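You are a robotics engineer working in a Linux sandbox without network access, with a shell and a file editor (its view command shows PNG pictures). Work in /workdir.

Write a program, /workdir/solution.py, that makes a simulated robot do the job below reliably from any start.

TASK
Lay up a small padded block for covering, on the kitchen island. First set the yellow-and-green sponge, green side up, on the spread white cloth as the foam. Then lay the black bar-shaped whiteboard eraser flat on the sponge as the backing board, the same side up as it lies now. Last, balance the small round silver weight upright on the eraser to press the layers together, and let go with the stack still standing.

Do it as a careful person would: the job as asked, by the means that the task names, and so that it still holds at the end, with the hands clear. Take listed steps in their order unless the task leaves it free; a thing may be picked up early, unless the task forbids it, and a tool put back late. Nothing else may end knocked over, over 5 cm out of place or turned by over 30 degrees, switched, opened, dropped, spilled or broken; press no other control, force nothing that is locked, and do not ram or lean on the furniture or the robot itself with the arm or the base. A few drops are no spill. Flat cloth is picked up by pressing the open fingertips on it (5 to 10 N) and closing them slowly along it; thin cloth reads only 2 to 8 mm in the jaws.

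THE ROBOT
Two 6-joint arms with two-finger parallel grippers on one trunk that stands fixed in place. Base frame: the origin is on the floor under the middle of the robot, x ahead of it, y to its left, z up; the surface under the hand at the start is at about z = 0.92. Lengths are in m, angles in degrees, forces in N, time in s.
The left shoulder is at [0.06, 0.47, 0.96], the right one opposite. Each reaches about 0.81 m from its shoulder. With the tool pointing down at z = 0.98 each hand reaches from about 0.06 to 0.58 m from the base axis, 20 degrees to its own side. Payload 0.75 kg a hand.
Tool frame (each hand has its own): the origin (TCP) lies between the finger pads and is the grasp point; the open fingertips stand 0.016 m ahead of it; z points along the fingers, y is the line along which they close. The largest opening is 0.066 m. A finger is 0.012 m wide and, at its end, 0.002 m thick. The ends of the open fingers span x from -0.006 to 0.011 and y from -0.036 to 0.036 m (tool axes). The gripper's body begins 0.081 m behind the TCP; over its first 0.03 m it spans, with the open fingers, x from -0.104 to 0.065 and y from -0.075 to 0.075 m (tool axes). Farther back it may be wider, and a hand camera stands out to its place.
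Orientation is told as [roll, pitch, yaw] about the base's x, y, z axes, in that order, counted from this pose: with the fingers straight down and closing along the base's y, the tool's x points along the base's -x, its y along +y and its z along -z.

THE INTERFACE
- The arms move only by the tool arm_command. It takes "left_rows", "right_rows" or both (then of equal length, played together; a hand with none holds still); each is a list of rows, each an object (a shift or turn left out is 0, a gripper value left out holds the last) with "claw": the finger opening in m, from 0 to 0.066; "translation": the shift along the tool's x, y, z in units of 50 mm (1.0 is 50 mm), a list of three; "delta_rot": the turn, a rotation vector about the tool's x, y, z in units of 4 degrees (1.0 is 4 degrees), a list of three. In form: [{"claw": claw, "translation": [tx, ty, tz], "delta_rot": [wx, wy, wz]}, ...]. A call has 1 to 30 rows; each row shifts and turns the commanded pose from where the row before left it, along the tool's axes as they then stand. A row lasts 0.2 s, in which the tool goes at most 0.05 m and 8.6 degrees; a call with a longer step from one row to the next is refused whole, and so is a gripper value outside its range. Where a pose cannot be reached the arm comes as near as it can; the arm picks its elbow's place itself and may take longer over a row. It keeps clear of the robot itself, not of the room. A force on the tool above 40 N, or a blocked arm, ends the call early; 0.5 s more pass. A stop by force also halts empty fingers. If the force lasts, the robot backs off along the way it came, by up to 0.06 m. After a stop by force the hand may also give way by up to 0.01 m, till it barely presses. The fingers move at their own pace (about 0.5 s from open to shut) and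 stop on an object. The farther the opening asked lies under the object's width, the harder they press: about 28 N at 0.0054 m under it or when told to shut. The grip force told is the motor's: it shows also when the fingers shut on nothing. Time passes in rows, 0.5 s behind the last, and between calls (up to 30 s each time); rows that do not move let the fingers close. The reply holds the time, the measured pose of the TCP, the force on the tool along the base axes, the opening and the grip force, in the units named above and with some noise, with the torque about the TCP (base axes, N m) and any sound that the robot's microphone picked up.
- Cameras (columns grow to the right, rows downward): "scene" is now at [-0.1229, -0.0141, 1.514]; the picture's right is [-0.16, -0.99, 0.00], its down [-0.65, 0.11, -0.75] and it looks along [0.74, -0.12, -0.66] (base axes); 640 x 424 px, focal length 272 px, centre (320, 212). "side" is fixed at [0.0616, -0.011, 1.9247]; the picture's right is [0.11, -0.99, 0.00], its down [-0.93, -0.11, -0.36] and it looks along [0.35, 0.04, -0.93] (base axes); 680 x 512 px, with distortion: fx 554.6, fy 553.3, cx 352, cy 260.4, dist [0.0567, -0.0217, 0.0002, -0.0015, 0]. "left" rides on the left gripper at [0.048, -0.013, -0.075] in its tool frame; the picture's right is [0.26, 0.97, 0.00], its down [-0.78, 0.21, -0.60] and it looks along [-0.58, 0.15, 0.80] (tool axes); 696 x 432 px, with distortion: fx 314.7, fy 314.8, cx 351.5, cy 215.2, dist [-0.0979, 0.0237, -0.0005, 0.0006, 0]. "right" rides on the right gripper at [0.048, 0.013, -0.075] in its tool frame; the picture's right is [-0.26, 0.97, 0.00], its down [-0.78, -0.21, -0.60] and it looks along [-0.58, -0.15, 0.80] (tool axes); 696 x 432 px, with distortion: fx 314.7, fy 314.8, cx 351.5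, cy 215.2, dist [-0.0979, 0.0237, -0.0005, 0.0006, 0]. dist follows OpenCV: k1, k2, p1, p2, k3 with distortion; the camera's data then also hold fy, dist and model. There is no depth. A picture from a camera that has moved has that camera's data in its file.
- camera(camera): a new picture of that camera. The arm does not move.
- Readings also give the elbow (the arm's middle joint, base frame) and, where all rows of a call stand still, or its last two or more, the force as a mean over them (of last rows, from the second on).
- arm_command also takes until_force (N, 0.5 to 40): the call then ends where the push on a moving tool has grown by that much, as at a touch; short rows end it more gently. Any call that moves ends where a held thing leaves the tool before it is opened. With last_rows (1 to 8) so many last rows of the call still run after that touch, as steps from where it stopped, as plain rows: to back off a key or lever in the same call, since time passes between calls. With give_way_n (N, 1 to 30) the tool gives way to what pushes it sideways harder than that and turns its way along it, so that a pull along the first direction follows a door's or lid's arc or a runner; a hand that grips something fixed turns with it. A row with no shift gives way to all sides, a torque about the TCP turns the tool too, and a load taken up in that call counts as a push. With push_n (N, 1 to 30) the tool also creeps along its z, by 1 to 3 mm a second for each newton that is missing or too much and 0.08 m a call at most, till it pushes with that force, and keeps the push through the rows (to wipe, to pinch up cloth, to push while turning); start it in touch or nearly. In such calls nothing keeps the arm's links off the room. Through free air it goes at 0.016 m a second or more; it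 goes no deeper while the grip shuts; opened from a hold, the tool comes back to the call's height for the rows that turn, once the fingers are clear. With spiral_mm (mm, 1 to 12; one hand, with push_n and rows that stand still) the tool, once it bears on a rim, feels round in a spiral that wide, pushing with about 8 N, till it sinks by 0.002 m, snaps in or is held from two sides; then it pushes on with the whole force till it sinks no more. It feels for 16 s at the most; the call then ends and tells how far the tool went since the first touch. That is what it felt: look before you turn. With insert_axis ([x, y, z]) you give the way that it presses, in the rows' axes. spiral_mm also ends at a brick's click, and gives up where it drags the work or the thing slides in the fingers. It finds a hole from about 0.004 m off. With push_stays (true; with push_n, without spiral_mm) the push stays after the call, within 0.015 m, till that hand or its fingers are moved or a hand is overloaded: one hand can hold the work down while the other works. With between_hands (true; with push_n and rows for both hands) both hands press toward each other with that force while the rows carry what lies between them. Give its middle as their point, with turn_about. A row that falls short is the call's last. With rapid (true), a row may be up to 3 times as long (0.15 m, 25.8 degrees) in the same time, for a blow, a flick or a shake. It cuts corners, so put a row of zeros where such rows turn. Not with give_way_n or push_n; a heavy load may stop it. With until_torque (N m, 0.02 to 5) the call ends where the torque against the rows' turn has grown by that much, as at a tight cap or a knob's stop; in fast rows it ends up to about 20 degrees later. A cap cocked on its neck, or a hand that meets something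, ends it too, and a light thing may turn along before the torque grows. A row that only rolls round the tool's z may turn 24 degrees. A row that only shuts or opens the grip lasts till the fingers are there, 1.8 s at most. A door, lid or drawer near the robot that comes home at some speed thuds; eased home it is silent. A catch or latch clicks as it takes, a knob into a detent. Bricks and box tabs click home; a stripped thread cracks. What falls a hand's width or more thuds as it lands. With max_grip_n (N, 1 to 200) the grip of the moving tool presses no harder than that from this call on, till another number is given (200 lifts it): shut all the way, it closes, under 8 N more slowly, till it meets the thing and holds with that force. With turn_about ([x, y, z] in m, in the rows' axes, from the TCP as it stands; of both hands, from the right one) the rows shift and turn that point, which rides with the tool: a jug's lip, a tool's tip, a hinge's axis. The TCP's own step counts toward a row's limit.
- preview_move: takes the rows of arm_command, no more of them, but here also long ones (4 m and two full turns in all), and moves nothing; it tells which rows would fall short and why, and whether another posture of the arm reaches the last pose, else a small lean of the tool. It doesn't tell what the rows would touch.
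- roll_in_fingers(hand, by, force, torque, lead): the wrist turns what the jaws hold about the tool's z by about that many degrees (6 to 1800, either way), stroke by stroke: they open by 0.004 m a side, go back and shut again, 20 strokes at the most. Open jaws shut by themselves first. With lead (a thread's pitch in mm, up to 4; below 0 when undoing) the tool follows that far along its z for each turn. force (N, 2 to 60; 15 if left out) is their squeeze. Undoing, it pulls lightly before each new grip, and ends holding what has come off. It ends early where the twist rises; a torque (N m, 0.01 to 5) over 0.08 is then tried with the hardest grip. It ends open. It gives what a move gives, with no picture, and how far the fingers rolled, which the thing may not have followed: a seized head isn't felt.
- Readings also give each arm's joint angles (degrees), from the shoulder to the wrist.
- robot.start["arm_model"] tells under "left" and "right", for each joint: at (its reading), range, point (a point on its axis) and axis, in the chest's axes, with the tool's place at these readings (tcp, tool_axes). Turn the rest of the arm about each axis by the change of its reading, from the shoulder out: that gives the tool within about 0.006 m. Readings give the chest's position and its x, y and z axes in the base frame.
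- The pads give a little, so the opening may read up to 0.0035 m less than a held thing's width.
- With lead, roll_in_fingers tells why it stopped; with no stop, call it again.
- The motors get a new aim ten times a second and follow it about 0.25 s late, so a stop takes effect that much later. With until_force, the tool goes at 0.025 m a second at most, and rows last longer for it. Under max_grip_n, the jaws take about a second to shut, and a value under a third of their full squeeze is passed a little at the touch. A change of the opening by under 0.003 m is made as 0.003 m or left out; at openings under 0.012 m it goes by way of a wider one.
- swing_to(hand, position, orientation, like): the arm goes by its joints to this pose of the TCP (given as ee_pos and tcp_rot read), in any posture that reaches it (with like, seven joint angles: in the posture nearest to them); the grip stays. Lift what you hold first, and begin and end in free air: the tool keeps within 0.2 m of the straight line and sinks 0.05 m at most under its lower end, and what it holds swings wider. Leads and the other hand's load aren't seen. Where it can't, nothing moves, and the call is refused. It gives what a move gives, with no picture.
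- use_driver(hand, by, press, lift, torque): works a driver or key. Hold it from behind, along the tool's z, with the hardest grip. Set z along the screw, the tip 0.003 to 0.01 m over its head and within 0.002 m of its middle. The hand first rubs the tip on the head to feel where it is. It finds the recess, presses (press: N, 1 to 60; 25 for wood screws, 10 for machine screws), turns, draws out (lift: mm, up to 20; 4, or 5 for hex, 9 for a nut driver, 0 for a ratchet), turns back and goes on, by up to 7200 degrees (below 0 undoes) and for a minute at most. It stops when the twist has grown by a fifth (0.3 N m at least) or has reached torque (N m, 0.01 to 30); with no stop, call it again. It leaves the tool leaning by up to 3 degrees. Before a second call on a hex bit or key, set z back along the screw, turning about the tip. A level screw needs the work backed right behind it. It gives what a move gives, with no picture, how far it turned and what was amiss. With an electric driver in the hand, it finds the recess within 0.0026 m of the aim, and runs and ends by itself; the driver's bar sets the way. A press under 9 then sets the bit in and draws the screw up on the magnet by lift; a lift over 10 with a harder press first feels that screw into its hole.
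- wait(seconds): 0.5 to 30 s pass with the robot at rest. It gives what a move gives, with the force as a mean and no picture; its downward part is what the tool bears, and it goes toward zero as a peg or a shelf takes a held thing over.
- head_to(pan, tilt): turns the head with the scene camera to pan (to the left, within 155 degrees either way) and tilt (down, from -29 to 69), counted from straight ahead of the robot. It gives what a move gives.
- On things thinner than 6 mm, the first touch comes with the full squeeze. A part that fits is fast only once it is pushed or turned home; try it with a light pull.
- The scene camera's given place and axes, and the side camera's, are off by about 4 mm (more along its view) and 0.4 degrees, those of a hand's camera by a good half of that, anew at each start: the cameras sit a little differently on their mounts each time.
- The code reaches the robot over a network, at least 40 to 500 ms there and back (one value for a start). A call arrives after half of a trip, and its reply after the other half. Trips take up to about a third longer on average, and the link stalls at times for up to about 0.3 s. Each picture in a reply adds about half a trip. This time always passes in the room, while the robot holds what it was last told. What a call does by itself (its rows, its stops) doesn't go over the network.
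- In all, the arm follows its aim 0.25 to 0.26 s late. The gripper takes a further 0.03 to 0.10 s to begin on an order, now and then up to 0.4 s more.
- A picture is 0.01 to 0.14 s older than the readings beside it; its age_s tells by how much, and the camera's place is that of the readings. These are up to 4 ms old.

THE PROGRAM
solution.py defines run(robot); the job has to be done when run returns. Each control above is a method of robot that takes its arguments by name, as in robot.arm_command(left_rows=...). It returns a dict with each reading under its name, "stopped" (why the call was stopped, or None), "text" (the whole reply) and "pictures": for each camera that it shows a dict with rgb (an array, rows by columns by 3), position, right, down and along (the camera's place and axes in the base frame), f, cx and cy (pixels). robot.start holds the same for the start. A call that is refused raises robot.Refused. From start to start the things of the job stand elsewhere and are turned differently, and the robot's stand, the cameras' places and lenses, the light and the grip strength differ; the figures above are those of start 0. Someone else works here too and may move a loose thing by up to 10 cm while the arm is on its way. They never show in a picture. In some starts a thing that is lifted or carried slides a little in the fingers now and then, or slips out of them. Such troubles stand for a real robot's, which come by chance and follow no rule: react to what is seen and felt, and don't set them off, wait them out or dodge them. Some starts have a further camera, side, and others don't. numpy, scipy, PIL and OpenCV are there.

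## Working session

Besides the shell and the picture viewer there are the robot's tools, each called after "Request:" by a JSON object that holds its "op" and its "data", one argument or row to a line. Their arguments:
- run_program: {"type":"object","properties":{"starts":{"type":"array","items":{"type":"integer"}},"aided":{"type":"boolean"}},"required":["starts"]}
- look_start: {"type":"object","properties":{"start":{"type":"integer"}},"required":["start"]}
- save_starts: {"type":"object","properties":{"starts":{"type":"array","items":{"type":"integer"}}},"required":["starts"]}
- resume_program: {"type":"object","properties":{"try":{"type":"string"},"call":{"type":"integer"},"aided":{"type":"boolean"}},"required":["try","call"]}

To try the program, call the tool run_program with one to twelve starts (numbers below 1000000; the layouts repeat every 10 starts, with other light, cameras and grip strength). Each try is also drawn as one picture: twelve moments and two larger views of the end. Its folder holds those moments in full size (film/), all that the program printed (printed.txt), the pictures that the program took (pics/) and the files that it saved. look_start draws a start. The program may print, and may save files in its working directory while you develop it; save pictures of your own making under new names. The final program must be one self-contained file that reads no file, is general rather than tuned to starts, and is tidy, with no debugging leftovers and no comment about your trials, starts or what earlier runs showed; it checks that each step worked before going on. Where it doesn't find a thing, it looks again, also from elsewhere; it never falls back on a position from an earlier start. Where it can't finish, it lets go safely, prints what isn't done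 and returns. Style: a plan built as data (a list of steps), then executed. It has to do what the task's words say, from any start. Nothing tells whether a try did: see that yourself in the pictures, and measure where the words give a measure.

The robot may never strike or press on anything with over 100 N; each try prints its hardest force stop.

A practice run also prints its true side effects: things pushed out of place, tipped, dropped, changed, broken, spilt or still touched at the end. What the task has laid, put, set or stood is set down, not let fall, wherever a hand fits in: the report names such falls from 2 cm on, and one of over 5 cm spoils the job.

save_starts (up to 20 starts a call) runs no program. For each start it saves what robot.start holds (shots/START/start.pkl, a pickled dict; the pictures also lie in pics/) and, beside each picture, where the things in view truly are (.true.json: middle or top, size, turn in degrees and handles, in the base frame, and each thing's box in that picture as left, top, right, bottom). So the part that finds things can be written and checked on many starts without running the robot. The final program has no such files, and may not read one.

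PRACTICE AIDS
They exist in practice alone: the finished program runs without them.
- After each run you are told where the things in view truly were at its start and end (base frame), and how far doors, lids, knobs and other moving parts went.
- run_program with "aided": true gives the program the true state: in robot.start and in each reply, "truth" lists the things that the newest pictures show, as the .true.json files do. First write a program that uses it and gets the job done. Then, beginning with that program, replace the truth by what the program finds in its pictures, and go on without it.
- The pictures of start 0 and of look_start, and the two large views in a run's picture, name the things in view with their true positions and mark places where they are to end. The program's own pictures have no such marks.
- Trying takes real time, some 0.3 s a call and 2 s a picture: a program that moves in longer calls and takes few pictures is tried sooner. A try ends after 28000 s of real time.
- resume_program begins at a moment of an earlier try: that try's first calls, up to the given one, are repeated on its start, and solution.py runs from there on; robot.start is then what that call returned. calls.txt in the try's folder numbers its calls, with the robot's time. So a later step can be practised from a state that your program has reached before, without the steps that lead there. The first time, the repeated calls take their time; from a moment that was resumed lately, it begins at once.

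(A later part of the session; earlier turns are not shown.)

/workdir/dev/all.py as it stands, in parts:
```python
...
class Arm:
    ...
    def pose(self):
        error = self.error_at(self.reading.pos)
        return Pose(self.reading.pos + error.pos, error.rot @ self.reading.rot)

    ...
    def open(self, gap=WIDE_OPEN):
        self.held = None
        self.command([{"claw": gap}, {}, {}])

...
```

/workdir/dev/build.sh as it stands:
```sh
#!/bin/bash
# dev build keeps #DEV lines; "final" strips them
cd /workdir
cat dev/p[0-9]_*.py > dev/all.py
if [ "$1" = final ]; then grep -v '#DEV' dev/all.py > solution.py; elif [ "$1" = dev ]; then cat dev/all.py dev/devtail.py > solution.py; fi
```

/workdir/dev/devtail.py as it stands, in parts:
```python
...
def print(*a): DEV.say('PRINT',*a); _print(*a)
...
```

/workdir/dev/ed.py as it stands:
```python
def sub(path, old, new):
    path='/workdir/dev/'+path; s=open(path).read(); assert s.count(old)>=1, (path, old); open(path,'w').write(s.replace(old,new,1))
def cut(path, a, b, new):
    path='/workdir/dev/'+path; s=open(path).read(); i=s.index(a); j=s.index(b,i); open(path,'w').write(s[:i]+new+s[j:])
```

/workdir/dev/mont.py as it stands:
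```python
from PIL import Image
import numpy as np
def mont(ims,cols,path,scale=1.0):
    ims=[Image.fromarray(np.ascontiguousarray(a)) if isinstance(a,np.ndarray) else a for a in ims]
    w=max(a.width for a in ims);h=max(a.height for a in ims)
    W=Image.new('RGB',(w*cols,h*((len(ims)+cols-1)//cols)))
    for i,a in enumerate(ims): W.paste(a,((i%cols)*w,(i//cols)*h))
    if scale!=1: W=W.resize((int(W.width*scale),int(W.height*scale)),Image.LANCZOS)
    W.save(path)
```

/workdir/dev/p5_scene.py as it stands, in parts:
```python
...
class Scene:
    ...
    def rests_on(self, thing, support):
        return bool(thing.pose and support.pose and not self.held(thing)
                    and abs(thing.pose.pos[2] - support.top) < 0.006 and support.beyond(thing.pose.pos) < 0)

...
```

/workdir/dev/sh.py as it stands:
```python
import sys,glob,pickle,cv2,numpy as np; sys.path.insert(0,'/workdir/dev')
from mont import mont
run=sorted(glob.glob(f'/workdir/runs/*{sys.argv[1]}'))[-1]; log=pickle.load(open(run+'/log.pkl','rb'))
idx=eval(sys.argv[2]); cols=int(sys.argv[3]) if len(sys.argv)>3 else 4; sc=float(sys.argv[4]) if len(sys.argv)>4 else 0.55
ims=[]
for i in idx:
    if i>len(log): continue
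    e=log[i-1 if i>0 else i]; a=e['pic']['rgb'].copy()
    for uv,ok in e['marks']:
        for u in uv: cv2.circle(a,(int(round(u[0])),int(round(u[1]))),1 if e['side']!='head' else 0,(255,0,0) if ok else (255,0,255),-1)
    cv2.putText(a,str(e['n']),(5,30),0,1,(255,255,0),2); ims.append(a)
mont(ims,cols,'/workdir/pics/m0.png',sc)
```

```bash
cd /workdir; sed -n '/LEG eraser stack/,$p' runs/042_start111/dev.txt | sed -E 's/err .* bend/bend/' | cut -c1-130 | grep -v -E 'cloth|^gap' | head -120
```

```text
LEG eraser stack left cost 0.80 yaw/roll/tilt [ 76.9   0.  -20. ] -> [-21.1   0.  -20. ] to [563.5 175.6 955.2]
#20 left reg (195, 195) bend 56 gap 0.0661
   confirm eraser (0.98, 0.99, 0.97) [357.8  61.6 919.7] 17 dt [ -8.2 -10.4] 
#21 left reg (110, 111) bend 63 gap 0.0661
   confirm eraser (0.96, 0.98, 1.0) [359.7  62.2 919.2] 17 dt [-6.3 -9.8] 
   miss [-2.4 -0.3  1.4] 0.3
#22 left reg (49, 49) bend 66 gap 0.0661
   confirm eraser (0.95, 0.98, 1.0) [360.3  62.6 919.1] 17 dt [-5.7 -9.4] 
   miss [-1.6  0.2  0.9] 0.4
#23 left reg (118, 118) bend 62 gap 0.0293
   held eraser (0.74, 1.0, 0.94) [-1.5  0.1  1.2] [-0.1  1.3  0.7]
#24 left reg (109, 121) bend 49 gap 0.0293
   held eraser (0.92, 1.0, 0.94) [ 0.8  0.1 -0.4] [ 0.  -0.7 -0.1]
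   confirm sponge (0.72, 1.0, 0.04) None dt None 
#25 head 0
   confirm sponge (0.97, 1.0, 0.4) [578.1 158.8 924.9] -49 dt [-6.9 -7.2] 
   miss [ -3.  -13.2  22.8] 0.0
#26 left reg (86, 107) bend 44 gap 0.0293
   held eraser (0.9, 1.0, 0.94) [-0.1  0.   0.1] [0.  0.  0.1]
   confirm sponge (0.89, 1.0, 0.12) [574.2 153.5 924.9] -47 dt [-10.8 -12.5] 
   miss [ 0.6 -0.2 12.8] 0.0
#27 left reg (71, 95) bend 48 gap 0.0293
   held eraser (0.98, 1.0, 0.94) [ 0.  -0.   0.2] [ 0.  -0.1 -0. ]
   confirm sponge (0.72, 1.0, 0.09) [574.1 154.2 924.9] -47 dt [-10.9 -11.8] 
   miss [-0.4  0.9 -1. ] 0.0
#28 left reg (119, 145) bend 47 gap 0.0661
   confirm eraser (0.97, 1.0, 1.0) [562.7 177.8 954.5] -48 dt [-10.3 -14.2] 
#29 left reg (191, 220) bend 45 gap 0.0661
   confirm eraser (1.0, 1.0, 1.0) [563.3 176.  950.5] -48 dt [ -9.7 -16. ] 
HOOK put eraser [-23.3   6.9  25.6]
#30 head 0
   confirm sponge (0.94, 0.98, 0.17) [576.  159.  924.9] -47 dt [-9. -8.] 
   confirm eraser (0.89, 0.92, 1.0) [562.7 179.4 955.9] -44 dt [-10.3 -12.6] 
   confirm weight (0.75, 0.3) [399. 229. 920.] 0 dt [-13. -15.] 
LEG eraser stack left cost 0.68 yaw/roll/tilt [-21.3  -0.2 -30.9] -> [-18.8   0.  -30. ] to [574.1 154.2 955.9]
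#31 left reg (201, 220) bend 64 gap 0.0661
   confirm eraser (0.82, 1.0, 1.0) [561.8 176.3 955.2] -48 dt [-11.2 -15.7] 
#32 left reg (178, 203) bend 62 gap 0.0661
   confirm eraser (0.7, 1.0, 1.0) [562.9 176.8 955. ] -48 dt [-10.1 -15.2] 
   miss [-1.1 -1.   2. ] 0.8
#33 left reg (61, 81) bend 60 gap 0.0661
   confirm eraser (1.0, 1.0, 1.0) [562.9 177.5 954.8] -48 dt [-10.1 -14.5] 
   miss [0.5 0.2 1.7] 0.1
#34 left reg (115, 128) bend 61 gap 0.029
   held eraser (0.93, 1.0, 0.93) [-1.2  0.2 -1. ] [-0.  -0.1  0.2]
#35 left reg (163, 171) bend 47 gap 0.029
   held eraser (0.88, 1.0, 0.93) [ 0.  -0.   0.1] [-0.1  0.  -0. ]
   confirm sponge (0.89, 1.0, 0.12) [572.7 156.1 924.9] -47 dt [-12.3 -10.9] 
   miss [ 3.2  0.9 29.9] 0.0
#36 left reg (121, 126) bend 50 gap 0.029
   held eraser (0.86, 1.0, 0.93) [-0.1 -0.   0. ] [ 0.  -0.   0.1]
   confirm sponge (0.8, 1.0, 0.13) [576.5 152.2 924.9] -47 dt [ -8.5 -14.8] 
   miss [-4.3 -1.5 12.4] 0.0
#37 left reg (120, 124) bend 50 gap 0.029
   held eraser (0.86, 1.0, 0.93) [0. 0. 0.] [ 0.  0. -0.]
   confirm sponge (0.85, 1.0, 0.16) [577.  151.6 924.9] -47 dt [ -8.  -15.4] 
   miss [-2.   1.5 11.7] 0.0
#38 left reg (99, 108) bend 50 gap 0.029
   held eraser (0.86, 1.0, 0.93) [-0.  0.  0.] [ 0. -0. -0.]
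   confirm sponge (0.75, 1.0, 0.14) [576.3 152.3 924.9] -47 dt [ -8.7 -14.7] 
   miss [ 1.8 -0.4  3. ] 0.0
#39 left reg (99, 129) bend 50 gap 0.0661
   confirm eraser (0.98, 1.0, 1.0) [578.6 149.2 955. ] -48 dt [ -9.4 -13.8] 
#40 left reg (205, 220) bend 52 gap 0.0661
   confirm eraser (0.98, 1.0, 1.0) [578.1 147.8 952.4] -48 dt [ -9.9 -15.2] 
HOOK put eraser [ 4.6 -1.8 27.5]
#41 head 0
   confirm sponge (0.74, 0.61, 0.12) [573.8 154.2 924.9] -47 dt [-11.2 -11.8] 
   confirm eraser (1.0, 0.93, 1.0) [579.5 150.4 955.9] -44 dt [ -8.5 -12.6] 
   confirm weight (0.77, 0.3) [399. 229. 920.] 0 dt [-13. -15.] 
LEG weight stack left cost 0.83 yaw/roll/tilt [-12.7   0.  -30. ] -> [-19.   0. -30.] to [578.1 147.8 978.4]
#42 left reg (206, 212) bend 107 gap 0.0661
   confirm weight (0.89, 0.74, 1.0) [403.4 231.4 919.8] -45 dt [ -8.6 -12.6] 
#43 left reg (119, 122) bend 109 gap 0.0661
   confirm weight (0.99, 0.85, 1.0) [403.1 231.8 919.8] -45 dt [ -8.9 -12.2] 
   miss [0.2 0.2 2. ] 0.5
#44 left reg (47, 55) bend 110 gap 0.0661
   confirm weight (0.75, 0.72, 1.0) [404.4 231.4 919.8] -45 dt [ -7.6 -12.6] 
   miss [-1.9 -2.9  1.1] 0.3
#45 left reg (122, 125) bend 110 gap 0.0386
#46 left reg (157, 167) bend 46 gap 0.0386
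   confirm eraser (0.93, 1.0, 0.61) [577.4 149.  955.7] -47 dt [-10.6 -14. ] 
   miss [-1.9 -4.4 19.3] 0.0
#47 left reg (159, 163) bend 46 gap 0.0386
   confirm eraser (1.0, 1.0, 0.54) [577.7 148.7 955.7] -47 dt [-10.3 -14.3] 
   miss [ 0.4 -0.7 14.9] 0.0
#48 left reg (110, 115) bend 48 gap 0.0386
   confirm eraser (1.0, 1.0, 0.39) [577.1 149.4 955.6] -47 dt [-10.9 -13.6] 
   miss [ 1.5 -0.4 -0.7] 0.0
#49 left reg (85, 93) bend 48 gap 0.0658
   confirm weight (0.65, 0.83, 1.0) [578.7 147.7 981.1] -47 dt [-10.3 -13.3] 
#50 left reg (212, 220) bend 49 gap 0.0658
   confirm weight (0.78, 0.97, 1.0) [575.  149.  981.8] -47 dt [-14. -12.] 
HOOK put weight [-1.2 -1.8 26.2]
#51 head 0
   confirm sponge (0.73, 0.91, 0.12) [575.3 155.8 924.9] -48 dt [ -9.7 -10.2] 
   confirm eraser (1.0, 0.94, 0.44) [579.4 150.5 955.9] -44 dt [ -8.6 -12.5] 
   confirm weight (1.0, 0.5) [575.  149.  981.6] -47 dt [-14. -12.] 
PRINT Done: the stack stands, and the hands are clear.
```

```bash
cd /workdir/dev; python - <<'E'
from ed import *
sub('p5_scene.py','abs(thing.pose.pos[2] - support.top) < 0.006 and','abs(thing.pose.pos[2] - support.top) < 0.009 and')
E
./build.sh dev
```

```text
(no output)
```

Request:
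{"op": "run_program", "data": {
  "starts": [114,115,116,117,118,119,120,121,122,123,124,125],
  "aided": true
}}

```text
start 114: the program ran to its end; ended at 213 s after 105 calls; force stops 0; side effects: none; picture: runs/043_start114/film.png
truly, at the start (base frame, m): sponge middle [0.645, -0.267, 0.936]; dish cloth middle [0.523, -0.082, 0.923], its own corners [[0.41, 0.007, 0.924], [0.431, -0.189, 0.923], [0.629, -0.168, 0.923], [0.607, 0.028, 0.923]], 100% lying open; whiteboard eraser middle [0.514, -0.249, 0.933], turned 118.0 degrees; napkin weight middle [0.669, 0.148, 0.933], turned 73.0 degrees; butcher block board middle [0.593, -0.645, 0.932], turned -90.0 degrees
truly, at the end (base frame, m): sponge middle [0.533, -0.084, 0.941]; dish cloth middle [0.529, -0.079, 0.923], its own corners [[0.415, 0.009, 0.924], [0.438, -0.187, 0.923], [0.636, -0.164, 0.923], [0.612, 0.032, 0.923]], 100% lying open; whiteboard eraser middle [0.533, -0.084, 0.97], turned 56.0 degrees; napkin weight middle [0.533, -0.085, 0.996], turned 35.0 degrees; butcher block board middle [0.593, -0.645, 0.932], turned -90.0 degrees; squeezed lime wedge middle [0.633, -0.64, 0.952], turned 10.0 degrees; squeezed lime wedge middle [0.633, -0.52, 0.952], turned -90.0 degrees; squeezed lime wedge middle [0.663, -0.58, 0.952], turned -40.0 degrees
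Looking again: the weight has slipped out of the fingers
Done: the stack stands, and the hands are clear.

start 115: the program ran to its end; ended at 208 s after 134 calls; force stops 0; side effects: none; picture: runs/043_start115/film.png
truly, at the start (base frame, m): sponge middle [0.486, -0.102, 0.936]; dish cloth middle [0.523, 0.118, 0.923], its own corners [[0.41, 0.207, 0.924], [0.431, 0.011, 0.923], [0.629, 0.032, 0.923], [0.607, 0.228, 0.923]], 100% lying open; whiteboard eraser middle [0.334, -0.087, 0.933], turned -107.0 degrees; napkin weight middle [0.373, 0.166, 0.933], turned -56.0 degrees; butcher block board middle [0.402, -0.445, 0.932], turned -90.0 degrees; squeezed lime wedge middle [0.442, -0.44, 0.952], turned 10.0 degrees; squeezed lime wedge middle [0.472, -0.38, 0.952], turned -40.0 degrees; squeezed lime wedge middle [0.442, -0.32, 0.952], turned -90.0 degrees
truly, at the end (base frame, m): sponge middle [0.523, 0.117, 0.941]; dish cloth middle [0.525, 0.118, 0.923], its own corners [[0.412, 0.206, 0.924], [0.435, 0.011, 0.923], [0.632, 0.033, 0.923], [0.609, 0.229, 0.923]], 100% lying open; whiteboard eraser middle [0.524, 0.115, 0.97], turned -38.0 degrees; napkin weight middle [0.525, 0.114, 0.996], turned -18.0 degrees; butcher block board middle [0.402, -0.445, 0.932], turned -90.0 degrees; squeezed lime wedge middle [0.442, -0.44, 0.952], turned 10.0 degrees; squeezed lime wedge middle [0.472, -0.38, 0.952], turned -40.0 degrees; squeezed lime wedge middle [0.442, -0.32, 0.952], turned -90.0 degrees
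truly, parts that move: island top drawer slides from 0 (shut) to 450 (open) mm: 0 at the start, 0 to 0 on the way, 0 at the end
Looking again: neither arm can bring the weight to its place
Looking again: the weight is nowhere to be seen
Looking again: neither arm can bring the weight to its place
Looking again: neither arm can bring the weight to its place
Done: the stack stands, and the hands are clear.

start 116: the program ran to its end; ended at 185 s after 97 calls; force stops 0; side effects: none; picture: runs/043_start116/film.png
truly, at the start (base frame, m): sponge middle [0.604, -0.29, 0.936]; dish cloth middle [0.523, -0.082, 0.923], its own corners [[0.41, 0.007, 0.924], [0.431, -0.189, 0.923], [0.629, -0.168, 0.923], [0.607, 0.028, 0.923]], 100% lying open; whiteboard eraser middle [0.303, -0.203, 0.933], turned 148.0 degrees; napkin weight middle [0.621, 0.067, 0.933], turned 21.0 degrees; squeezed lime wedge middle [0.551, -0.52, 0.952], turned -90.0 degrees; squeezed lime wedge middle [0.581, -0.58, 0.952], turned -40.0 degrees; butcher block board middle [0.511, -0.645, 0.932], turned -90.0 degrees
truly, at the end (base frame, m): sponge middle [0.56, -0.12, 0.941]; dish cloth middle [0.555, -0.12, 0.923], its own corners [[0.463, -0.009, 0.924], [0.443, -0.205, 0.923], [0.64, -0.227, 0.923], [0.661, -0.03, 0.923]], 100% lying open; whiteboard eraser middle [0.559, -0.118, 0.97], turned 43.0 degrees; napkin weight middle [0.559, -0.117, 0.996], turned -8.0 degrees; butcher block board middle [0.511, -0.645, 0.932], turned -90.0 degrees; squeezed lime wedge middle [0.551, -0.64, 0.952], turned 10.0 degrees; squeezed lime wedge middle [0.551, -0.52, 0.952], turned -90.0 degrees; squeezed lime wedge middle [0.581, -0.58, 0.952], turned -40.0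 degrees
Looking again: the sponge is not where it was
Done: the stack stands, and the hands are clear.

start 117: the program ran to its end; ended at 156 s after 89 calls; force stops 0; side effects: none; picture: runs/043_start117/film.png
truly, at the start (base frame, m): sponge middle [0.496, -0.306, 0.936]; dish cloth middle [0.523, -0.082, 0.923], its own corners [[0.41, 0.007, 0.924], [0.431, -0.189, 0.923], [0.629, -0.168, 0.923], [0.607, 0.028, 0.923]], 100% lying open; whiteboard eraser middle [0.337, -0.159, 0.933], turned 25.0 degrees; napkin weight middle [0.47, 0.133, 0.933], turned -18.0 degrees; squeezed lime wedge middle [0.464, -0.52, 0.952], turned -90.0 degrees; squeezed lime wedge middle [0.494, -0.58, 0.952], turned -40.0 degrees
truly, at the end (base frame, m): sponge middle [0.528, -0.084, 0.941]; dish cloth middle [0.523, -0.081, 0.923], its own corners [[0.41, 0.007, 0.924], [0.432, -0.188, 0.923], [0.63, -0.167, 0.923], [0.607, 0.029, 0.923]], 100% lying open; whiteboard eraser middle [0.528, -0.083, 0.97], turned 24.0 degrees; napkin weight middle [0.528, -0.082, 0.996], turned -55.0 degrees; butcher block board middle [0.424, -0.645, 0.932], turned -90.0 degrees; squeezed lime wedge middle [0.464, -0.64, 0.952], turned 10.0 degrees; squeezed lime wedge middle [0.464, -0.52, 0.952], turned -90.0 degrees; squeezed lime wedge middle [0.494, -0.58, 0.952], turned -40.0 degrees
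Done: the stack stands, and the hands are clear.

start 118: the program ran to its end; ended at 158 s after 90 calls; force stops 0; side effects: none; picture: runs/043_start118/film.png
truly, at the start (base frame, m): sponge middle [0.659, -0.318, 0.936]; dish cloth middle [0.523, -0.082, 0.923], its own corners [[0.41, 0.007, 0.924], [0.431, -0.189, 0.923], [0.629, -0.168, 0.923], [0.607, 0.028, 0.923]], 100% lying open; whiteboard eraser middle [0.36, -0.333, 0.933], turned 86.0 degrees; napkin weight middle [0.538, 0.102, 0.933], turned -80.0 degrees
truly, at the end (base frame, m): sponge middle [0.528, -0.081, 0.941]; dish cloth middle [0.535, -0.061, 0.923], its own corners [[0.418, 0.022, 0.924], [0.449, -0.172, 0.923], [0.645, -0.142, 0.923], [0.614, 0.052, 0.923]], 100% lying open; whiteboard eraser middle [0.53, -0.08, 0.97], turned 25.0 degrees; napkin weight middle [0.535, -0.078, 0.996], turned -111.0 degrees; butcher block board middle [0.626, -0.645, 0.932], turned -90.0 degrees; squeezed lime wedge middle [0.666, -0.64, 0.952], turned 10.0 degrees; squeezed lime wedge middle [0.666, -0.52, 0.952], turned -90.0 degrees
Done: the stack stands, and the hands are clear.

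start 119: the program ran to its end; ended at 121 s after 68 calls; force stops 0; side effects: none; picture: runs/043_start119/film.png
truly, at the start (base frame, m): sponge middle [0.46, -0.014, 0.936]; dish cloth middle [0.573, 0.168, 0.923], its own corners [[0.46, 0.257, 0.924], [0.482, 0.061, 0.923], [0.679, 0.082, 0.923], [0.657, 0.278, 0.923]], 100% lying open; whiteboard eraser middle [0.333, -0.071, 0.933], turned 121.0 degrees; napkin weight middle [0.392, 0.202, 0.933], turned -61.0 degrees; squeezed lime wedge middle [0.481, -0.27, 0.952], turned -90.0 degrees; squeezed lime wedge middle [0.511, -0.33, 0.952], turned -40.0 degrees; butcher block board middle [0.441, -0.395, 0.932], turned -90.0 degrees; squeezed lime wedge middle [0.481, -0.39, 0.952], turned 10.0 degrees
truly, at the end (base frame, m): sponge middle [0.581, 0.168, 0.941]; dish cloth middle [0.58, 0.169, 0.923], its own corners [[0.468, 0.258, 0.924], [0.489, 0.063, 0.923], [0.687, 0.082, 0.923], [0.665, 0.279, 0.923]], 100% lying open; whiteboard eraser middle [0.582, 0.167, 0.97], turned 147.0 degrees; napkin weight middle [0.583, 0.167, 0.996], turned -49.0 degrees; butcher block board middle [0.441, -0.395, 0.932], turned -90.0 degrees; squeezed lime wedge middle [0.481, -0.39, 0.952], turned 10.0 degrees; squeezed lime wedge middle [0.511, -0.33, 0.952], turned -40.0 degrees; squeezed lime wedge middle [0.481, -0.27, 0.952], turned -90.0 degrees
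Done: the stack stands, and the hands are clear.

start 120: the program ran to its end; ended at 478 s after 273 calls; force stops 0; side effects: none; picture: runs/043_start120/film.png
truly, at the start (base frame, m): sponge middle [0.491, -0.319, 0.936]; dish cloth middle [0.523, -0.132, 0.923], its own corners [[0.41, -0.043, 0.924], [0.431, -0.239, 0.923], [0.629, -0.218, 0.923], [0.607, -0.022, 0.923]], 100% lying open; whiteboard eraser middle [0.37, -0.307, 0.933], turned -72.0 degrees; napkin weight middle [0.588, 0.063, 0.933], turned -139.0 degrees; squeezed lime wedge middle [0.537, -0.57, 0.952], turned -90.0 degrees; squeezed lime wedge middle [0.567, -0.63, 0.952], turned -40.0 degrees; butcher block board middle [0.497, -0.695, 0.932], turned -90.0 degrees; squeezed lime wedge middle [0.537, -0.69, 0.952], turned 10.0 degrees
truly, at the end (base frame, m): sponge middle [0.528, -0.133, 0.941]; dish cloth middle [0.523, -0.131, 0.923], its own corners [[0.411, -0.042, 0.924], [0.432, -0.238, 0.923], [0.63, -0.217, 0.923], [0.608, -0.021, 0.923]], 100% lying open; whiteboard eraser middle [0.529, -0.134, 0.97], turned 20.0 degrees; napkin weight middle [0.679, 0.032, 0.933], turned -129.0 degrees; butcher block board middle [0.497, -0.695, 0.932], turned -90.0 degrees; squeezed lime wedge middle [0.537, -0.57, 0.952], turned -90.0 degrees; squeezed lime wedge middle [0.537, -0.69, 0.952], turned 10.0 degrees; squeezed lime wedge middle [0.567, -0.63, 0.952], turned -40.0 degrees
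Looking again: the weight is not where it was
Looking again: the left hand does not settle at the weight
Looking again: neither arm can bring the weight to its place
Looking again: neither arm can bring the weight to its place
Looking again: neither arm can bring the weight to its place
Looking again: neither arm can bring the weight to its place
Looking again: neither arm can bring the weight to its place
Looking again: neither arm can bring the weight to its place
Looking again: neither arm can bring the weight to its place
Looking again: neither arm can bring the weight to its place
Looking again: neither arm can bring the weight to its place
Looking again: neither arm can bring the weight to its place
Looking again: neither arm can bring the weight to its place
Looking again: neither arm can bring the weight to its place
Looking again: neither arm can bring the weight to its place
Looking again: neither arm can bring the weight to its place
Looking again: neither arm can bring the weight to its place
Looking again: neither arm can bring the weight to its place
Not done: balance the weight upright on the eraser

start 121: the program ran to its end; ended at 174 s after 87 calls; force stops 0; side effects: none; picture: runs/043_start121/film.png
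truly, at the start (base frame, m): sponge middle [0.493, -0.069, 0.936]; dish cloth middle [0.573, 0.168, 0.923], its own corners [[0.46, 0.257, 0.924], [0.482, 0.061, 0.923], [0.679, 0.082, 0.923], [0.657, 0.278, 0.923]], 100% lying open; whiteboard eraser middle [0.366, 0.072, 0.933], turned -163.0 degrees; napkin weight middle [0.412, 0.244, 0.933], turned 11.0 degrees; butcher block board middle [0.437, -0.395, 0.932], turned -90.0 degrees; squeezed lime wedge middle [0.477, -0.39, 0.952], turned 10.0 degrees; squeezed lime wedge middle [0.507, -0.33, 0.952], turned -40.0 degrees; squeezed lime wedge middle [0.477, -0.27, 0.952], turned -90.0 degrees
truly, at the end (base frame, m): sponge middle [0.575, 0.171, 0.941]; dish cloth middle [0.571, 0.171, 0.923], its own corners [[0.46, 0.261, 0.924], [0.477, 0.065, 0.923], [0.675, 0.083, 0.923], [0.657, 0.279, 0.923]], 100% lying open; whiteboard eraser middle [0.577, 0.172, 0.97], turned 161.0 degrees; napkin weight middle [0.579, 0.171, 0.996], turned 21.0 degrees; butcher block board middle [0.437, -0.395, 0.932], turned -90.0 degrees; squeezed lime wedge middle [0.477, -0.39, 0.952], turned 10.0 degrees; squeezed lime wedge middle [0.507, -0.33, 0.952], turned -40.0 degrees; squeezed lime wedge middle [0.477, -0.27, 0.952], turned -90.0 degrees
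truly, parts that move: island top drawer slides from 0 (shut) to 450 (open) mm: 0 at the start, 0 to 0 on the way, 0 at the end
Done: the stack stands, and the hands are clear.

start 122: the program ran to its end; ended at 647 s after 301 calls; force stops 0; side effects: napkin weight tipped; picture: runs/043_start122/film.png
truly, at the start (base frame, m): sponge middle [0.692, -0.238, 0.936]; dish cloth middle [0.523, -0.082, 0.923], its own corners [[0.41, 0.007, 0.924], [0.431, -0.189, 0.923], [0.629, -0.168, 0.923], [0.607, 0.028, 0.923]], 100% lying open; whiteboard eraser middle [0.41, -0.315, 0.933], turned -113.0 degrees; napkin weight middle [0.685, 0.109, 0.933], turned -160.0 degrees; squeezed lime wedge middle [0.647, -0.52, 0.952], turned -90.0 degrees
truly, at the end (base frame, m): sponge middle [0.531, -0.086, 0.941]; dish cloth middle [0.533, -0.079, 0.923], its own corners [[0.42, 0.01, 0.924], [0.441, -0.185, 0.923], [0.639, -0.165, 0.923], [0.618, 0.031, 0.923]], 100% lying open; whiteboard eraser middle [0.532, -0.086, 0.97], turned -127.0 degrees; napkin weight middle [0.501, 0.048, 0.934], turned 76.0 degrees; butcher block board middle [0.607, -0.645, 0.932], turned -90.0 degrees; squeezed lime wedge middle [0.647, -0.64, 0.952], turned 10.0 degrees; squeezed lime wedge middle [0.647, -0.52, 0.952], turned -90.0 degrees; squeezed lime wedge middle [0.677, -0.58, 0.952], turned -40.0 degrees
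Looking again: the weight has slipped out of the fingers
Looking again: the weight is not where it was
Looking again: the weight does not show clearly from the hand
Looking again: the weight is not where it was
Looking again: the weight does not show clearly from the hand
Looking again: the weight does not show clearly from the hand
Looking again: the weight does not show clearly from the hand
Looking again: the weight does not show clearly from the hand
Looking again: the weight does not show clearly from the hand
Looking again: the weight is nowhere to be seen
Looking again: the fingers did not close on the weight
Looking again: the weight does not show clearly from the hand
Looking again: the weight is not where it was
Looking again: the weight is nowhere to be seen
Looking again: the weight is not where it was
Looking again: the weight is not where it was
Looking again: the weight does not show clearly from the hand
Looking again: the weight is nowhere to be seen
Not done: balance the weight upright on the eraser

start 123: the program ran to its end; ended at 185 s after 97 calls; force stops 0; side effects: none; picture: runs/043_start123/film.png
truly, at the start (base frame, m): sponge middle [0.629, -0.312, 0.936]; dish cloth middle [0.523, -0.082, 0.923], its own corners [[0.41, 0.007, 0.924], [0.431, -0.189, 0.923], [0.629, -0.168, 0.923], [0.607, 0.028, 0.923]], 100% lying open; whiteboard eraser middle [0.503, -0.324, 0.933], turned -147.0 degrees; napkin weight middle [0.526, 0.094, 0.933], turned -55.0 degrees
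truly, at the end (base frame, m): sponge middle [0.529, -0.092, 0.941]; dish cloth middle [0.522, -0.091, 0.923], its own corners [[0.415, 0.004, 0.924], [0.425, -0.192, 0.923], [0.624, -0.183, 0.923], [0.613, 0.014, 0.923]], 100% lying open; whiteboard eraser middle [0.529, -0.081, 0.969], turned -156.0 degrees; napkin weight middle [0.529, -0.079, 0.996], turned -91.0 degrees; butcher block board middle [0.633, -0.645, 0.932], turned -90.0 degrees; squeezed lime wedge middle [0.673, -0.64, 0.952], turned 10.0 degrees; squeezed lime wedge middle [0.673, -0.52, 0.952], turned -90.0 degrees
Done: the stack stands, and the hands are clear.

start 124: the program ran to its end; ended at 195 s after 87 calls; force stops 0; side effects: none; picture: runs/043_start124/film.png
truly, at the start (base frame, m): sponge middle [0.645, -0.267, 0.936]; dish cloth middle [0.523, -0.082, 0.923], its own corners [[0.41, 0.007, 0.924], [0.431, -0.189, 0.923], [0.629, -0.168, 0.923], [0.607, 0.028, 0.923]], 100% lying open; whiteboard eraser middle [0.514, -0.249, 0.933], turned 118.0 degrees; napkin weight middle [0.669, 0.148, 0.933], turned 73.0 degrees; squeezed lime wedge middle [0.633, -0.52, 0.952], turned -90.0 degrees
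truly, at the end (base frame, m): sponge middle [0.526, -0.083, 0.941]; dish cloth middle [0.523, -0.082, 0.923], its own corners [[0.41, 0.007, 0.924], [0.431, -0.189, 0.923], [0.629, -0.168, 0.923], [0.607, 0.028, 0.923]], 100% lying open; whiteboard eraser middle [0.528, -0.084, 0.97], turned 52.0 degrees; napkin weight middle [0.529, -0.082, 0.996], turned 18.0 degrees; butcher block board middle [0.593, -0.645, 0.932], turned -90.0 degrees; squeezed lime wedge middle [0.633, -0.64, 0.952], turned 10.0 degrees; squeezed lime wedge middle [0.633, -0.52, 0.952], turned -90.0 degrees; squeezed lime wedge middle [0.663, -0.58, 0.952], turned -40.0 degrees
Done: the stack stands, and the hands are clear.

start 125: the program ran to its end; ended at 176 s after 86 calls; force stops 0; side effects: none; picture: runs/043_start125/film.png
truly, at the start (base frame, m): sponge middle [0.486, -0.102, 0.936]; dish cloth middle [0.523, 0.118, 0.923], its own corners [[0.41, 0.207, 0.924], [0.431, 0.011, 0.923], [0.629, 0.032, 0.923], [0.607, 0.228, 0.923]], 100% lying open; whiteboard eraser middle [0.334, -0.087, 0.933], turned -107.0 degrees; napkin weight middle [0.373, 0.166, 0.933], turned -56.0 degrees; butcher block board middle [0.402, -0.445, 0.932], turned -90.0 degrees; squeezed lime wedge middle [0.442, -0.44, 0.952], turned 10.0 degrees; squeezed lime wedge middle [0.472, -0.38, 0.952], turned -40.0 degrees; squeezed lime wedge middle [0.442, -0.32, 0.952], turned -90.0 degrees
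truly, at the end (base frame, m): sponge middle [0.528, 0.119, 0.942]; dish cloth middle [0.53, 0.118, 0.923], its own corners [[0.417, 0.206, 0.924], [0.44, 0.011, 0.923], [0.637, 0.033, 0.923], [0.614, 0.229, 0.923]], 100% lying open; whiteboard eraser middle [0.474, 0.084, 0.938], turned -44.0 degrees; napkin weight middle [0.373, 0.166, 0.933], turned -56.0 degrees; butcher block board middle [0.402, -0.445, 0.932], turned -90.0 degrees; squeezed lime wedge middle [0.442, -0.44, 0.952], turned 10.0 degrees; squeezed lime wedge middle [0.472, -0.38, 0.952], turned -40.0 degrees; squeezed lime wedge middle [0.442, -0.32, 0.952], turned -90.0 degrees
truly, parts that move: island top drawer slides from 0 (shut) to 450 (open) mm: 0 at the start, 0 to 0 on the way, 0 at the end
Looking again: the eraser has slipped out of the fingers
Looking again: the eraser has slipped out of the fingers
Looking again: neither arm can bring the eraser to its place
Looking again: neither arm can bring the eraser to its place
Looking again: neither arm can bring the eraser to its place
Looking again: neither arm can bring the eraser to its place
Looking again: neither arm can bring the eraser to its place
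Looking again: neither arm can bring the eraser to its place
Looking again: neither arm can bring the eraser to its place
Looking again: neither arm can bring the eraser to its place
Looking again: neither arm can bring the eraser to its place
Looking again: neither arm can bring the eraser to its place
Looking again: neither arm can bring the eraser to its place
Looking again: neither arm can bring the eraser to its place
Looking again: neither arm can bring the eraser to its place
Looking again: neither arm can bring the eraser to its place
Looking again: neither arm can bring the eraser to its place
Looking again: neither arm can bring the eraser to its place
Not done: lay the eraser flat on the sponge; balance the weight upright on the eraser
```

```bash
cd /workdir; f(){ sed -E 's/err .* bend/bend/; s/yaw\/roll\/tilt//' | cut -c1-125; }; echo == 125; sed -n '/LEG eraser/,$p' runs/043_start125/dev.txt | grep -v cloth | f | head -48; echo == 120; sed -n '/LEG weight/,$p' runs/043_start120/dev.txt | grep -v -E 'cloth|sponge|eraser' | f | head -44
```

```text
== 125
LEG eraser shift right cost 1.62  [18.1  0.   0. ] -> [43.2  0.   0. ] to [330. -60. 920.]
#11 right reg (219, 220) bend 57 gap 0.066
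   confirm eraser (1.0, 1.0, 0.99) [332.9 -85.4 920. ] 73 dt [-1.1  1.6] 
#12 right reg (162, 162) bend 65 gap 0.066
   confirm eraser (1.0, 1.0, 1.0) [333.2 -85.3 919.5] 73 dt [-0.8  1.7] 
   miss [-1.  -2.5 -1.8] 0.7
#13 right reg (128, 128) bend 68 gap 0.066
   confirm eraser (0.99, 1.0, 1.0) [333.3 -85.1 919.4] 74 dt [-0.7  1.9] 
   miss [0.  0.6 1.6] 0.5
gap 0.029 20.0 offset [0.  0.6 1.6] after [ 0.6 -0.3  1. ]
#14 right reg (97, 97) bend 64 gap 0.029
   held eraser (0.92, 0.99, 0.95) [-0.6 -0.   0.6] [-0.1  0.7 -0.1]
#15 right reg (126, 126) bend 59 gap 0.029
   held eraser (0.77, 0.99, 0.95) [-0.4  0.  -3.2] [-0.1  1.1 -0.1]
   miss [-0.1  0.2 24.7] 0.0
#16 right reg (116, 116) bend 63 gap 0.029
   held eraser (0.96, 1.0, 0.96) [ 0.1 -0.1 -0.7] [0.1 0.4 0.2]
   miss [-0.3  1.4 -0.8] 0.0
#17 right reg (148, 148) bend 64 gap 0.066
   confirm eraser (1.0, 1.0, 1.0) [328.6 -60.5 919.4] 100 dt [-1.4  1.5] 
#18 right reg (220, 220) bend 57 gap 0.066
   confirm eraser (0.98, 0.99, 1.0) [328.5 -60.7 919.8] 100 dt [-1.5  1.3] 
#19 head 0
   confirm sponge (0.96, 0.95, 1.0) [526.6 120.5 924.9] -31 dt [-1.4  1.5] 
   confirm eraser (1.0, 0.94, 1.0) [328.3 -60.4 920. ] 100 dt [-1.7  1.6] 
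   confirm weight (0.68, 0.4) [366. 166. 920.] 0 dt [-7. -0.] 
LEG eraser stack left cost 0.54  [-19.3   0.  -25. ] -> [  1.1   0.  -25. ] to [525.5 120.8 955.5]
#20 left reg (181, 183) bend 49 gap 0.066
   confirm eraser (0.96, 1.0, 0.96) [328.6 -59.8 919.7] -80 dt [-1.4  2.2] 
#21 left reg (109, 111) bend 53 gap 0.066
   confirm eraser (0.98, 1.0, 0.99) [329.  -61.2 919.3] -80 dt [-1.   0.8] 
   miss [-2.3 -2.1  3.6] 0.4
#22 left reg (45, 45) bend 52 gap 0.066
   confirm eraser (0.98, 1.0, 1.0) [329.  -61.7 919.6] -80 dt [-1.   0.3] 
   miss [-0.7  0.7 -1. ] 0.4
gap 0.0293 19.9 offset [-0.7  0.7 -1. ] after [-1.4  1.1 -1. ]
#23 left reg (71, 71) bend 53 gap 0.0293
   held eraser (0.67, 1.0, 0.92) None
STOPPED stopped in row 6 (left hand): the held thing left the tool; the commanded pose is now the measured one
PRINT Looking again: the eraser has slipped out of the fingers
#24 head 0
   confirm sponge (0.94, 0.95, 1.0) [526.9 120.4 924.9] -31 dt [-1.1  1.4] 
   search eraser (0.94, 0.96, 1.0) [366.8 -20.7 920. ] 119 dt [-2.2  1.3] 0.9
   confirm weight (0.68, 0.45) [366. 166. 920.] 0 dt [-7. -0.] 
LEG eraser stack left cost 0.45  [ -4.1   0.  -25. ] -> [  1.1   0.  -25. ] to [525.5 120.8 955.5]
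#25 left reg (196, 197) bend 61 gap 0.066
   confirm eraser (0.98, 1.0, 0.99) [367.  -19.6 919.8] -63 dt [-2.   2.4] 
#26 left reg (167, 170) bend 61 gap 0.066
== 120
LEG weight shift left cost 3.18  [ -8.4   0.  -35. ] -> [ -8.7   0.  -35. ] to [390.  30. 920.]
#21 left reg (180, 204) bend 50 gap 0.0659
   confirm weight (0.85, 0.88, 1.0) [589.7  60.3 920. ] -45 dt [ 1.7 -2.7] 
#22 left reg (175, 205) bend 41 gap 0.0659
   confirm weight (0.0, 0.01, 1.0) None dt None 
   search weight (0.0, 0.01, 1.0) None dt None 0.47
   lingers 0.01 1.0
PRINT Looking again: the weight is not where it was
#23 head 0
   search weight (0.72, 0.6) [672.  28. 920.] 0 dt [-7. -4.] 0.78
LEG weight shift left cost 8.41  [  7.5   0.  -55. ] -> [ 18.8   0.  -55. ] to [390.  30. 920.]
#24 left reg (154, 194) bend 37 gap 0.0659
   confirm weight (0.78, 0.68, 1.0) [681.3  28.9 919.9] -30 dt [ 2.3 -3.1] 
#25 left reg (136, 199) bend 24 gap 0.0659
   confirm weight (0.78, 0.68, 1.0) None dt None 
   search weight (0.78, 0.68, 1.0) None dt None 0.51
   lingers 0.59 1.0
   miss [-1.2  2.  -0.1] 0.5
#26 left reg (36, 56) bend 12 gap 0.0659
   confirm weight (0.78, 0.68, 1.0) None dt None 
   lingers 0.51 1.0
   miss [-5.8  1.4  1.2] 0.4
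#27 left reg (35, 52) bend 13 gap 0.0659
   confirm weight (0.78, 0.68, 1.0) None dt None 
   lingers 0.53 1.0
   miss [-7.2  0.1  0.6] 0.3
#28 left reg (41, 59) bend 14 gap 0.0659
   confirm weight (0.78, 0.68, 1.0) None dt None 
   lingers 0.55 1.0
   miss [-6.7 -0.   1.6] 0.4
#29 left reg (32, 53) bend 12 gap 0.0659
   confirm weight (0.78, 0.68, 1.0) None dt None 
   lingers 0.56 1.0
   miss [-6.6  0.1  0.4] 0.1
PRINT Looking again: the left hand does not settle at the weight
#30 head 0
   confirm weight (0.82, 0.65) [681.3  28.9 920. ] -30 dt [ 2.3 -3.1] 
PRINT Looking again: neither arm can bring the weight to its place
#31 head 0
#32 head 1
#33 head 2
#34 left reg (97, 98) bend 81 gap 0.0659
#35 left reg (220, 220) bend 42 gap 0.0659
   search weight (0.31, 0.99, 0.98) None dt None 0.67
```

```bash
cd /workdir; f(){ sed -E 's/err .* bend/bend/; s/yaw\/roll\/tilt//' | cut -c1-125; }; echo == 122; sed -n '/LEG weight/,$p' runs/043_start122/dev.txt | grep -v -E 'cloth|sponge|eraser' | f | head -22; echo == 115; grep -E 'weight' runs/043_start115/dev.txt | f | head -40; python - <<'E'
import pickle
log=pickle.load(open('runs/043_start122/log.pkl','rb')); last=None
for e in log:
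    t=e['truth'].get('napkin weight'); k=t and (t['centre'],t['tilt'])
    if k!=last: print(e['n'],k); last=k
E
```

```text
== 122
LEG weight shift left cost 5.24  [ -0.4   0.  -45. ] -> [ -8.7   0.  -45. ] to [360.  60. 920.]
#22 left reg (201, 220) bend 47 gap 0.066
   confirm weight (0.74, 0.9, 1.0) [684.5 116.9 920.1] -30 dt [-0.5  7.9] 
#23 left reg (164, 191) bend 39 gap 0.066
   confirm weight (0.69, 0.77, 1.0) [684.8 116.9 920.1] -30 dt [-0.2  7.9] 
   miss [-1.6 -0.  -1.7] 0.7
#24 left reg (38, 45) bend 30 gap 0.066
   confirm weight (0.69, 0.77, 1.0) None dt None 
   lingers 0.76 1.0
   miss [ 2.6 -0.7  0.2] 0.2
gap 0.0387 26.2 offset [ 2.3 -0.9  0.5] after [ 3.9 -0.7  0.3]
#25 left reg (111, 125) bend 38 gap 0.0387
STOPPED stopped in row 10 (left hand): the held thing left the tool; the commanded pose is now the measured one
PRINT Looking again: the weight has slipped out of the fingers
#26 head 0
   search weight (0.92, 0.5) [501.  49. 920.] 0 dt [-4.  1.] 0.79
LEG weight stack right cost 2.35  [ -5.6   0.  -35. ] -> [ 17.3   0.  -35. ] to [536.2 -77.5 981.9]
#27 right reg (153, 155) bend 46 gap 0.066
   confirm weight (0.36, 0.14, 1.0) None dt None 
   search weight (0.43, 0.75, 1.0) None dt None 0.6
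   lingers 0.27 1.0
PRINT Looking again: the weight is not where it was
== 115
   search weight (0.37, 0.7) None dt None 0.51
   search weight (0.41, 0.5) None dt None 0.55
   search weight (0.73, 1.0) [ 798. -524.  920.] 0 dt [ 425. -690.] 0.51
   confirm weight (0.79, 1.0) [ 798. -524.  920.] 0 dt [ 425. -690.] 
   confirm weight (0.81, 1.0) [ 798. -524.  920.] 0 dt [ 425. -690.] 
   confirm weight (0.74, 1.0) [ 798. -524.  920.] 0 dt [ 425. -690.] 
PRINT Looking again: neither arm can bring the weight to its place
   search weight (0.44, 0.85) None dt None 0.59
   search weight (0.37, 0.75) None dt None 0.42
   search weight (0.4, 0.55) None dt None 0.57
   search weight (0.4, 0.45) None dt None 0.59
   search weight (0.32, 1.0, 0.92) None dt None 0.65
   search weight (0.69, 0.4, 1.0) None dt None 0.51
   search weight (0.69, 0.44, 1.0) None dt None 0.55
   search weight (0.28, 0.95, 1.0) None dt None 0.54
PRINT Looking again: the weight is nowhere to be seen
   search weight (0.36, 0.6) None dt None 0.53
   search weight (0.75, 1.0) [ 798. -527.  920.] 0 dt [ 425. -693.] 0.45
PRINT Looking again: neither arm can bring the weight to its place
   search weight (0.48, 0.6) None dt None 0.6
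   search weight (0.41, 0.5) None dt None 0.57
   search weight (0.43, 0.4) None dt None 0.61
   search weight (0.73, 0.78, 0.32) [372.  163.1 920. ] 0 dt [-1.  -2.9] 0.4
LEG weight stack left cost 0.78  [-35.8   0.  -20. ] -> [ -0.5   0.  -20. ] to [520.1 111.1 981.3]
   confirm weight (0.93, 0.66, 1.0) [370.6 163.1 920.1] -75 dt [-2.4 -2.9] 
   confirm weight (0.96, 0.63, 1.0) [370.6 163.2 920.1] -75 dt [-2.4 -2.8] 
   confirm weight (0.9, 0.65, 1.0) [370.6 163.3 920.2] -75 dt [-2.4 -2.7] 
   confirm weight (0.65, 0.72, 1.0) [522.  111.  981.9] -38 dt [-3. -3.] 
   confirm weight (0.76, 0.8, 1.0) [520.1 110.8 982.1] -38 dt [-4.9 -3.2] 
   confirm weight (0.5, 0.85) None dt None 
   search weight (0.37, 0.75) None dt None 0.42
   search weight (0.74, 1.0) [ 798. -530.  920.] 0 dt [ 273. -644.] 0.42
PRINT Looking again: neither arm can bring the weight to its place
   search weight (0.69, 0.8) [528.  109.  981.7] 0 dt [ 3. -5.] 0.5
1 ([0.685, 0.109, 0.933], 0)
25 ([0.668, 0.119, 0.955], 1)
26 ([0.505, 0.048, 0.934], 146)
95 ([0.501, 0.048, 0.934], 146)
```

```bash
cd /workdir; f(){ sed -E 's/err .* bend/bend/; s/yaw\/roll\/tilt//' | cut -c1-125; }; sed -n '/^#26 left/,$p' runs/043_start125/dev.txt | grep -v cloth | f | head -30; grep -A3 -E '^#' runs/043_start125/dev.txt | grep eraser | tail -5 | f;  python - <<'E'
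import pickle
log=pickle.load(open('runs/043_start125/log.pkl','rb')); last=None
for e in log[18:]:
    t=e['truth'].get('whiteboard eraser'); k=t and (t['centre'],t['tilt'],t['yaw'])
    if k!=last: print(e['n'],k, 'tool',e.get('tool') and e['tool'][0].round(3)); last=k
E
python dev/sh.py 043_start125 '[22,23,28,29,30,31]' 3 0.6
```

```text
#26 left reg (167, 170) bend 61 gap 0.066
   confirm eraser (0.97, 1.0, 0.99) [367.6 -20.2 919.3] -63 dt [-1.4  1.8] 
   miss [-0.4  0.4  1.2] 0.1
#27 left reg (112, 121) bend 59 gap 0.066
   confirm eraser (0.98, 0.99, 0.99) [368.5 -21.1 919.6] -63 dt [-0.5  0.9] 
   miss [-0.3 -0.4  0.5] 0.2
gap 0.029 20.2 offset [-0.3 -0.4  0.5] after [-0.9 -1.   0.6]
#28 left reg (52, 52) bend 61 gap 0.029
   held eraser (0.61, 0.94, 0.91) None
STOPPED stopped in row 11 (left hand): the held thing left the tool; the commanded pose is now the measured one
PRINT Looking again: the eraser has slipped out of the fingers
#29 head 0
   confirm sponge (1.0, 0.97, 1.0) [526.9 120.5 924.9] -32 dt [-1.1  1.5] 
   search eraser (0.94, 0.93, 0.84) [472.4  87.4 924.9] 139 dt [-1.6  3.4] 0.9
   confirm weight (0.66, 0.45) [366. 166. 920.] 0 dt [-7. -0.] 
PRINT Looking again: neither arm can bring the eraser to its place
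#30 head 0
   confirm sponge (1.0, 0.97, 1.0) [526.7 120.5 924.9] -32 dt [-1.3  1.5] 
   search eraser (0.98, 0.93, 0.84) [472.5  86.8 924.9] 137 dt [-1.5  2.8] 0.91
   confirm weight (0.67, 0.45) [366. 166. 920.] 0 dt [-7. -0.] 
PRINT Looking again: neither arm can bring the eraser to its place
#31 head 0
   confirm sponge (1.0, 0.97, 1.0) [526.8 120.6 924.9] -32 dt [-1.2  1.6] 
   search eraser (0.9, 0.93, 0.84) [472.6  86.8 924.9] 137 dt [-1.4  2.8] 0.9
   confirm weight (0.65, 0.45) [366. 166. 920.] 0 dt [-7. -0.] 
PRINT Looking again: neither arm can bring the eraser to its place
#32 head 0
   confirm sponge (1.0, 0.97, 1.0) [526.7 120.7 924.9] -32 dt [-1.3  1.7] 
   search eraser (0.86, 0.92, 0.84) [472.5  86.9 924.9] 138 dt [-1.5  2.9] 0.91
   confirm weight (0.62, 0.45) [366. 166. 920.] 0 dt [-7. -0.] 
   search eraser (0.92, 0.91, 0.84) [472.   88.  924.9] 139 dt [-2.  4.] 0.89
   search eraser (0.88, 0.9, 0.84) [471.8  87.1 924.9] 137 dt [-2.2  3.1] 0.88
   search eraser (0.82, 0.91, 0.83) [473.2  86.3 924.9] 137 dt [-0.8  2.3] 0.88
   search eraser (0.92, 0.92, 0.84) [472.9  86.5 924.9] 137 dt [-1.1  2.5] 0.91
   search eraser (0.86, 0.92, 0.84) [472.5  87.  924.9] 138 dt [-1.5  3. ] 0.89
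19 ([0.33, -0.062, 0.933], 0, -80.0) tool None
23 ([0.328, -0.049, 0.961], 0, -80.0) tool [ 0.327 -0.047  0.97 ]
24 ([0.369, -0.022, 0.933], 0, -64.0) tool None
28 ([0.363, -0.009, 0.944], 1, -64.0) tool [ 0.361 -0.007  0.972]
29 ([0.474, 0.084, 0.938], 0, -44.0) tool None
```

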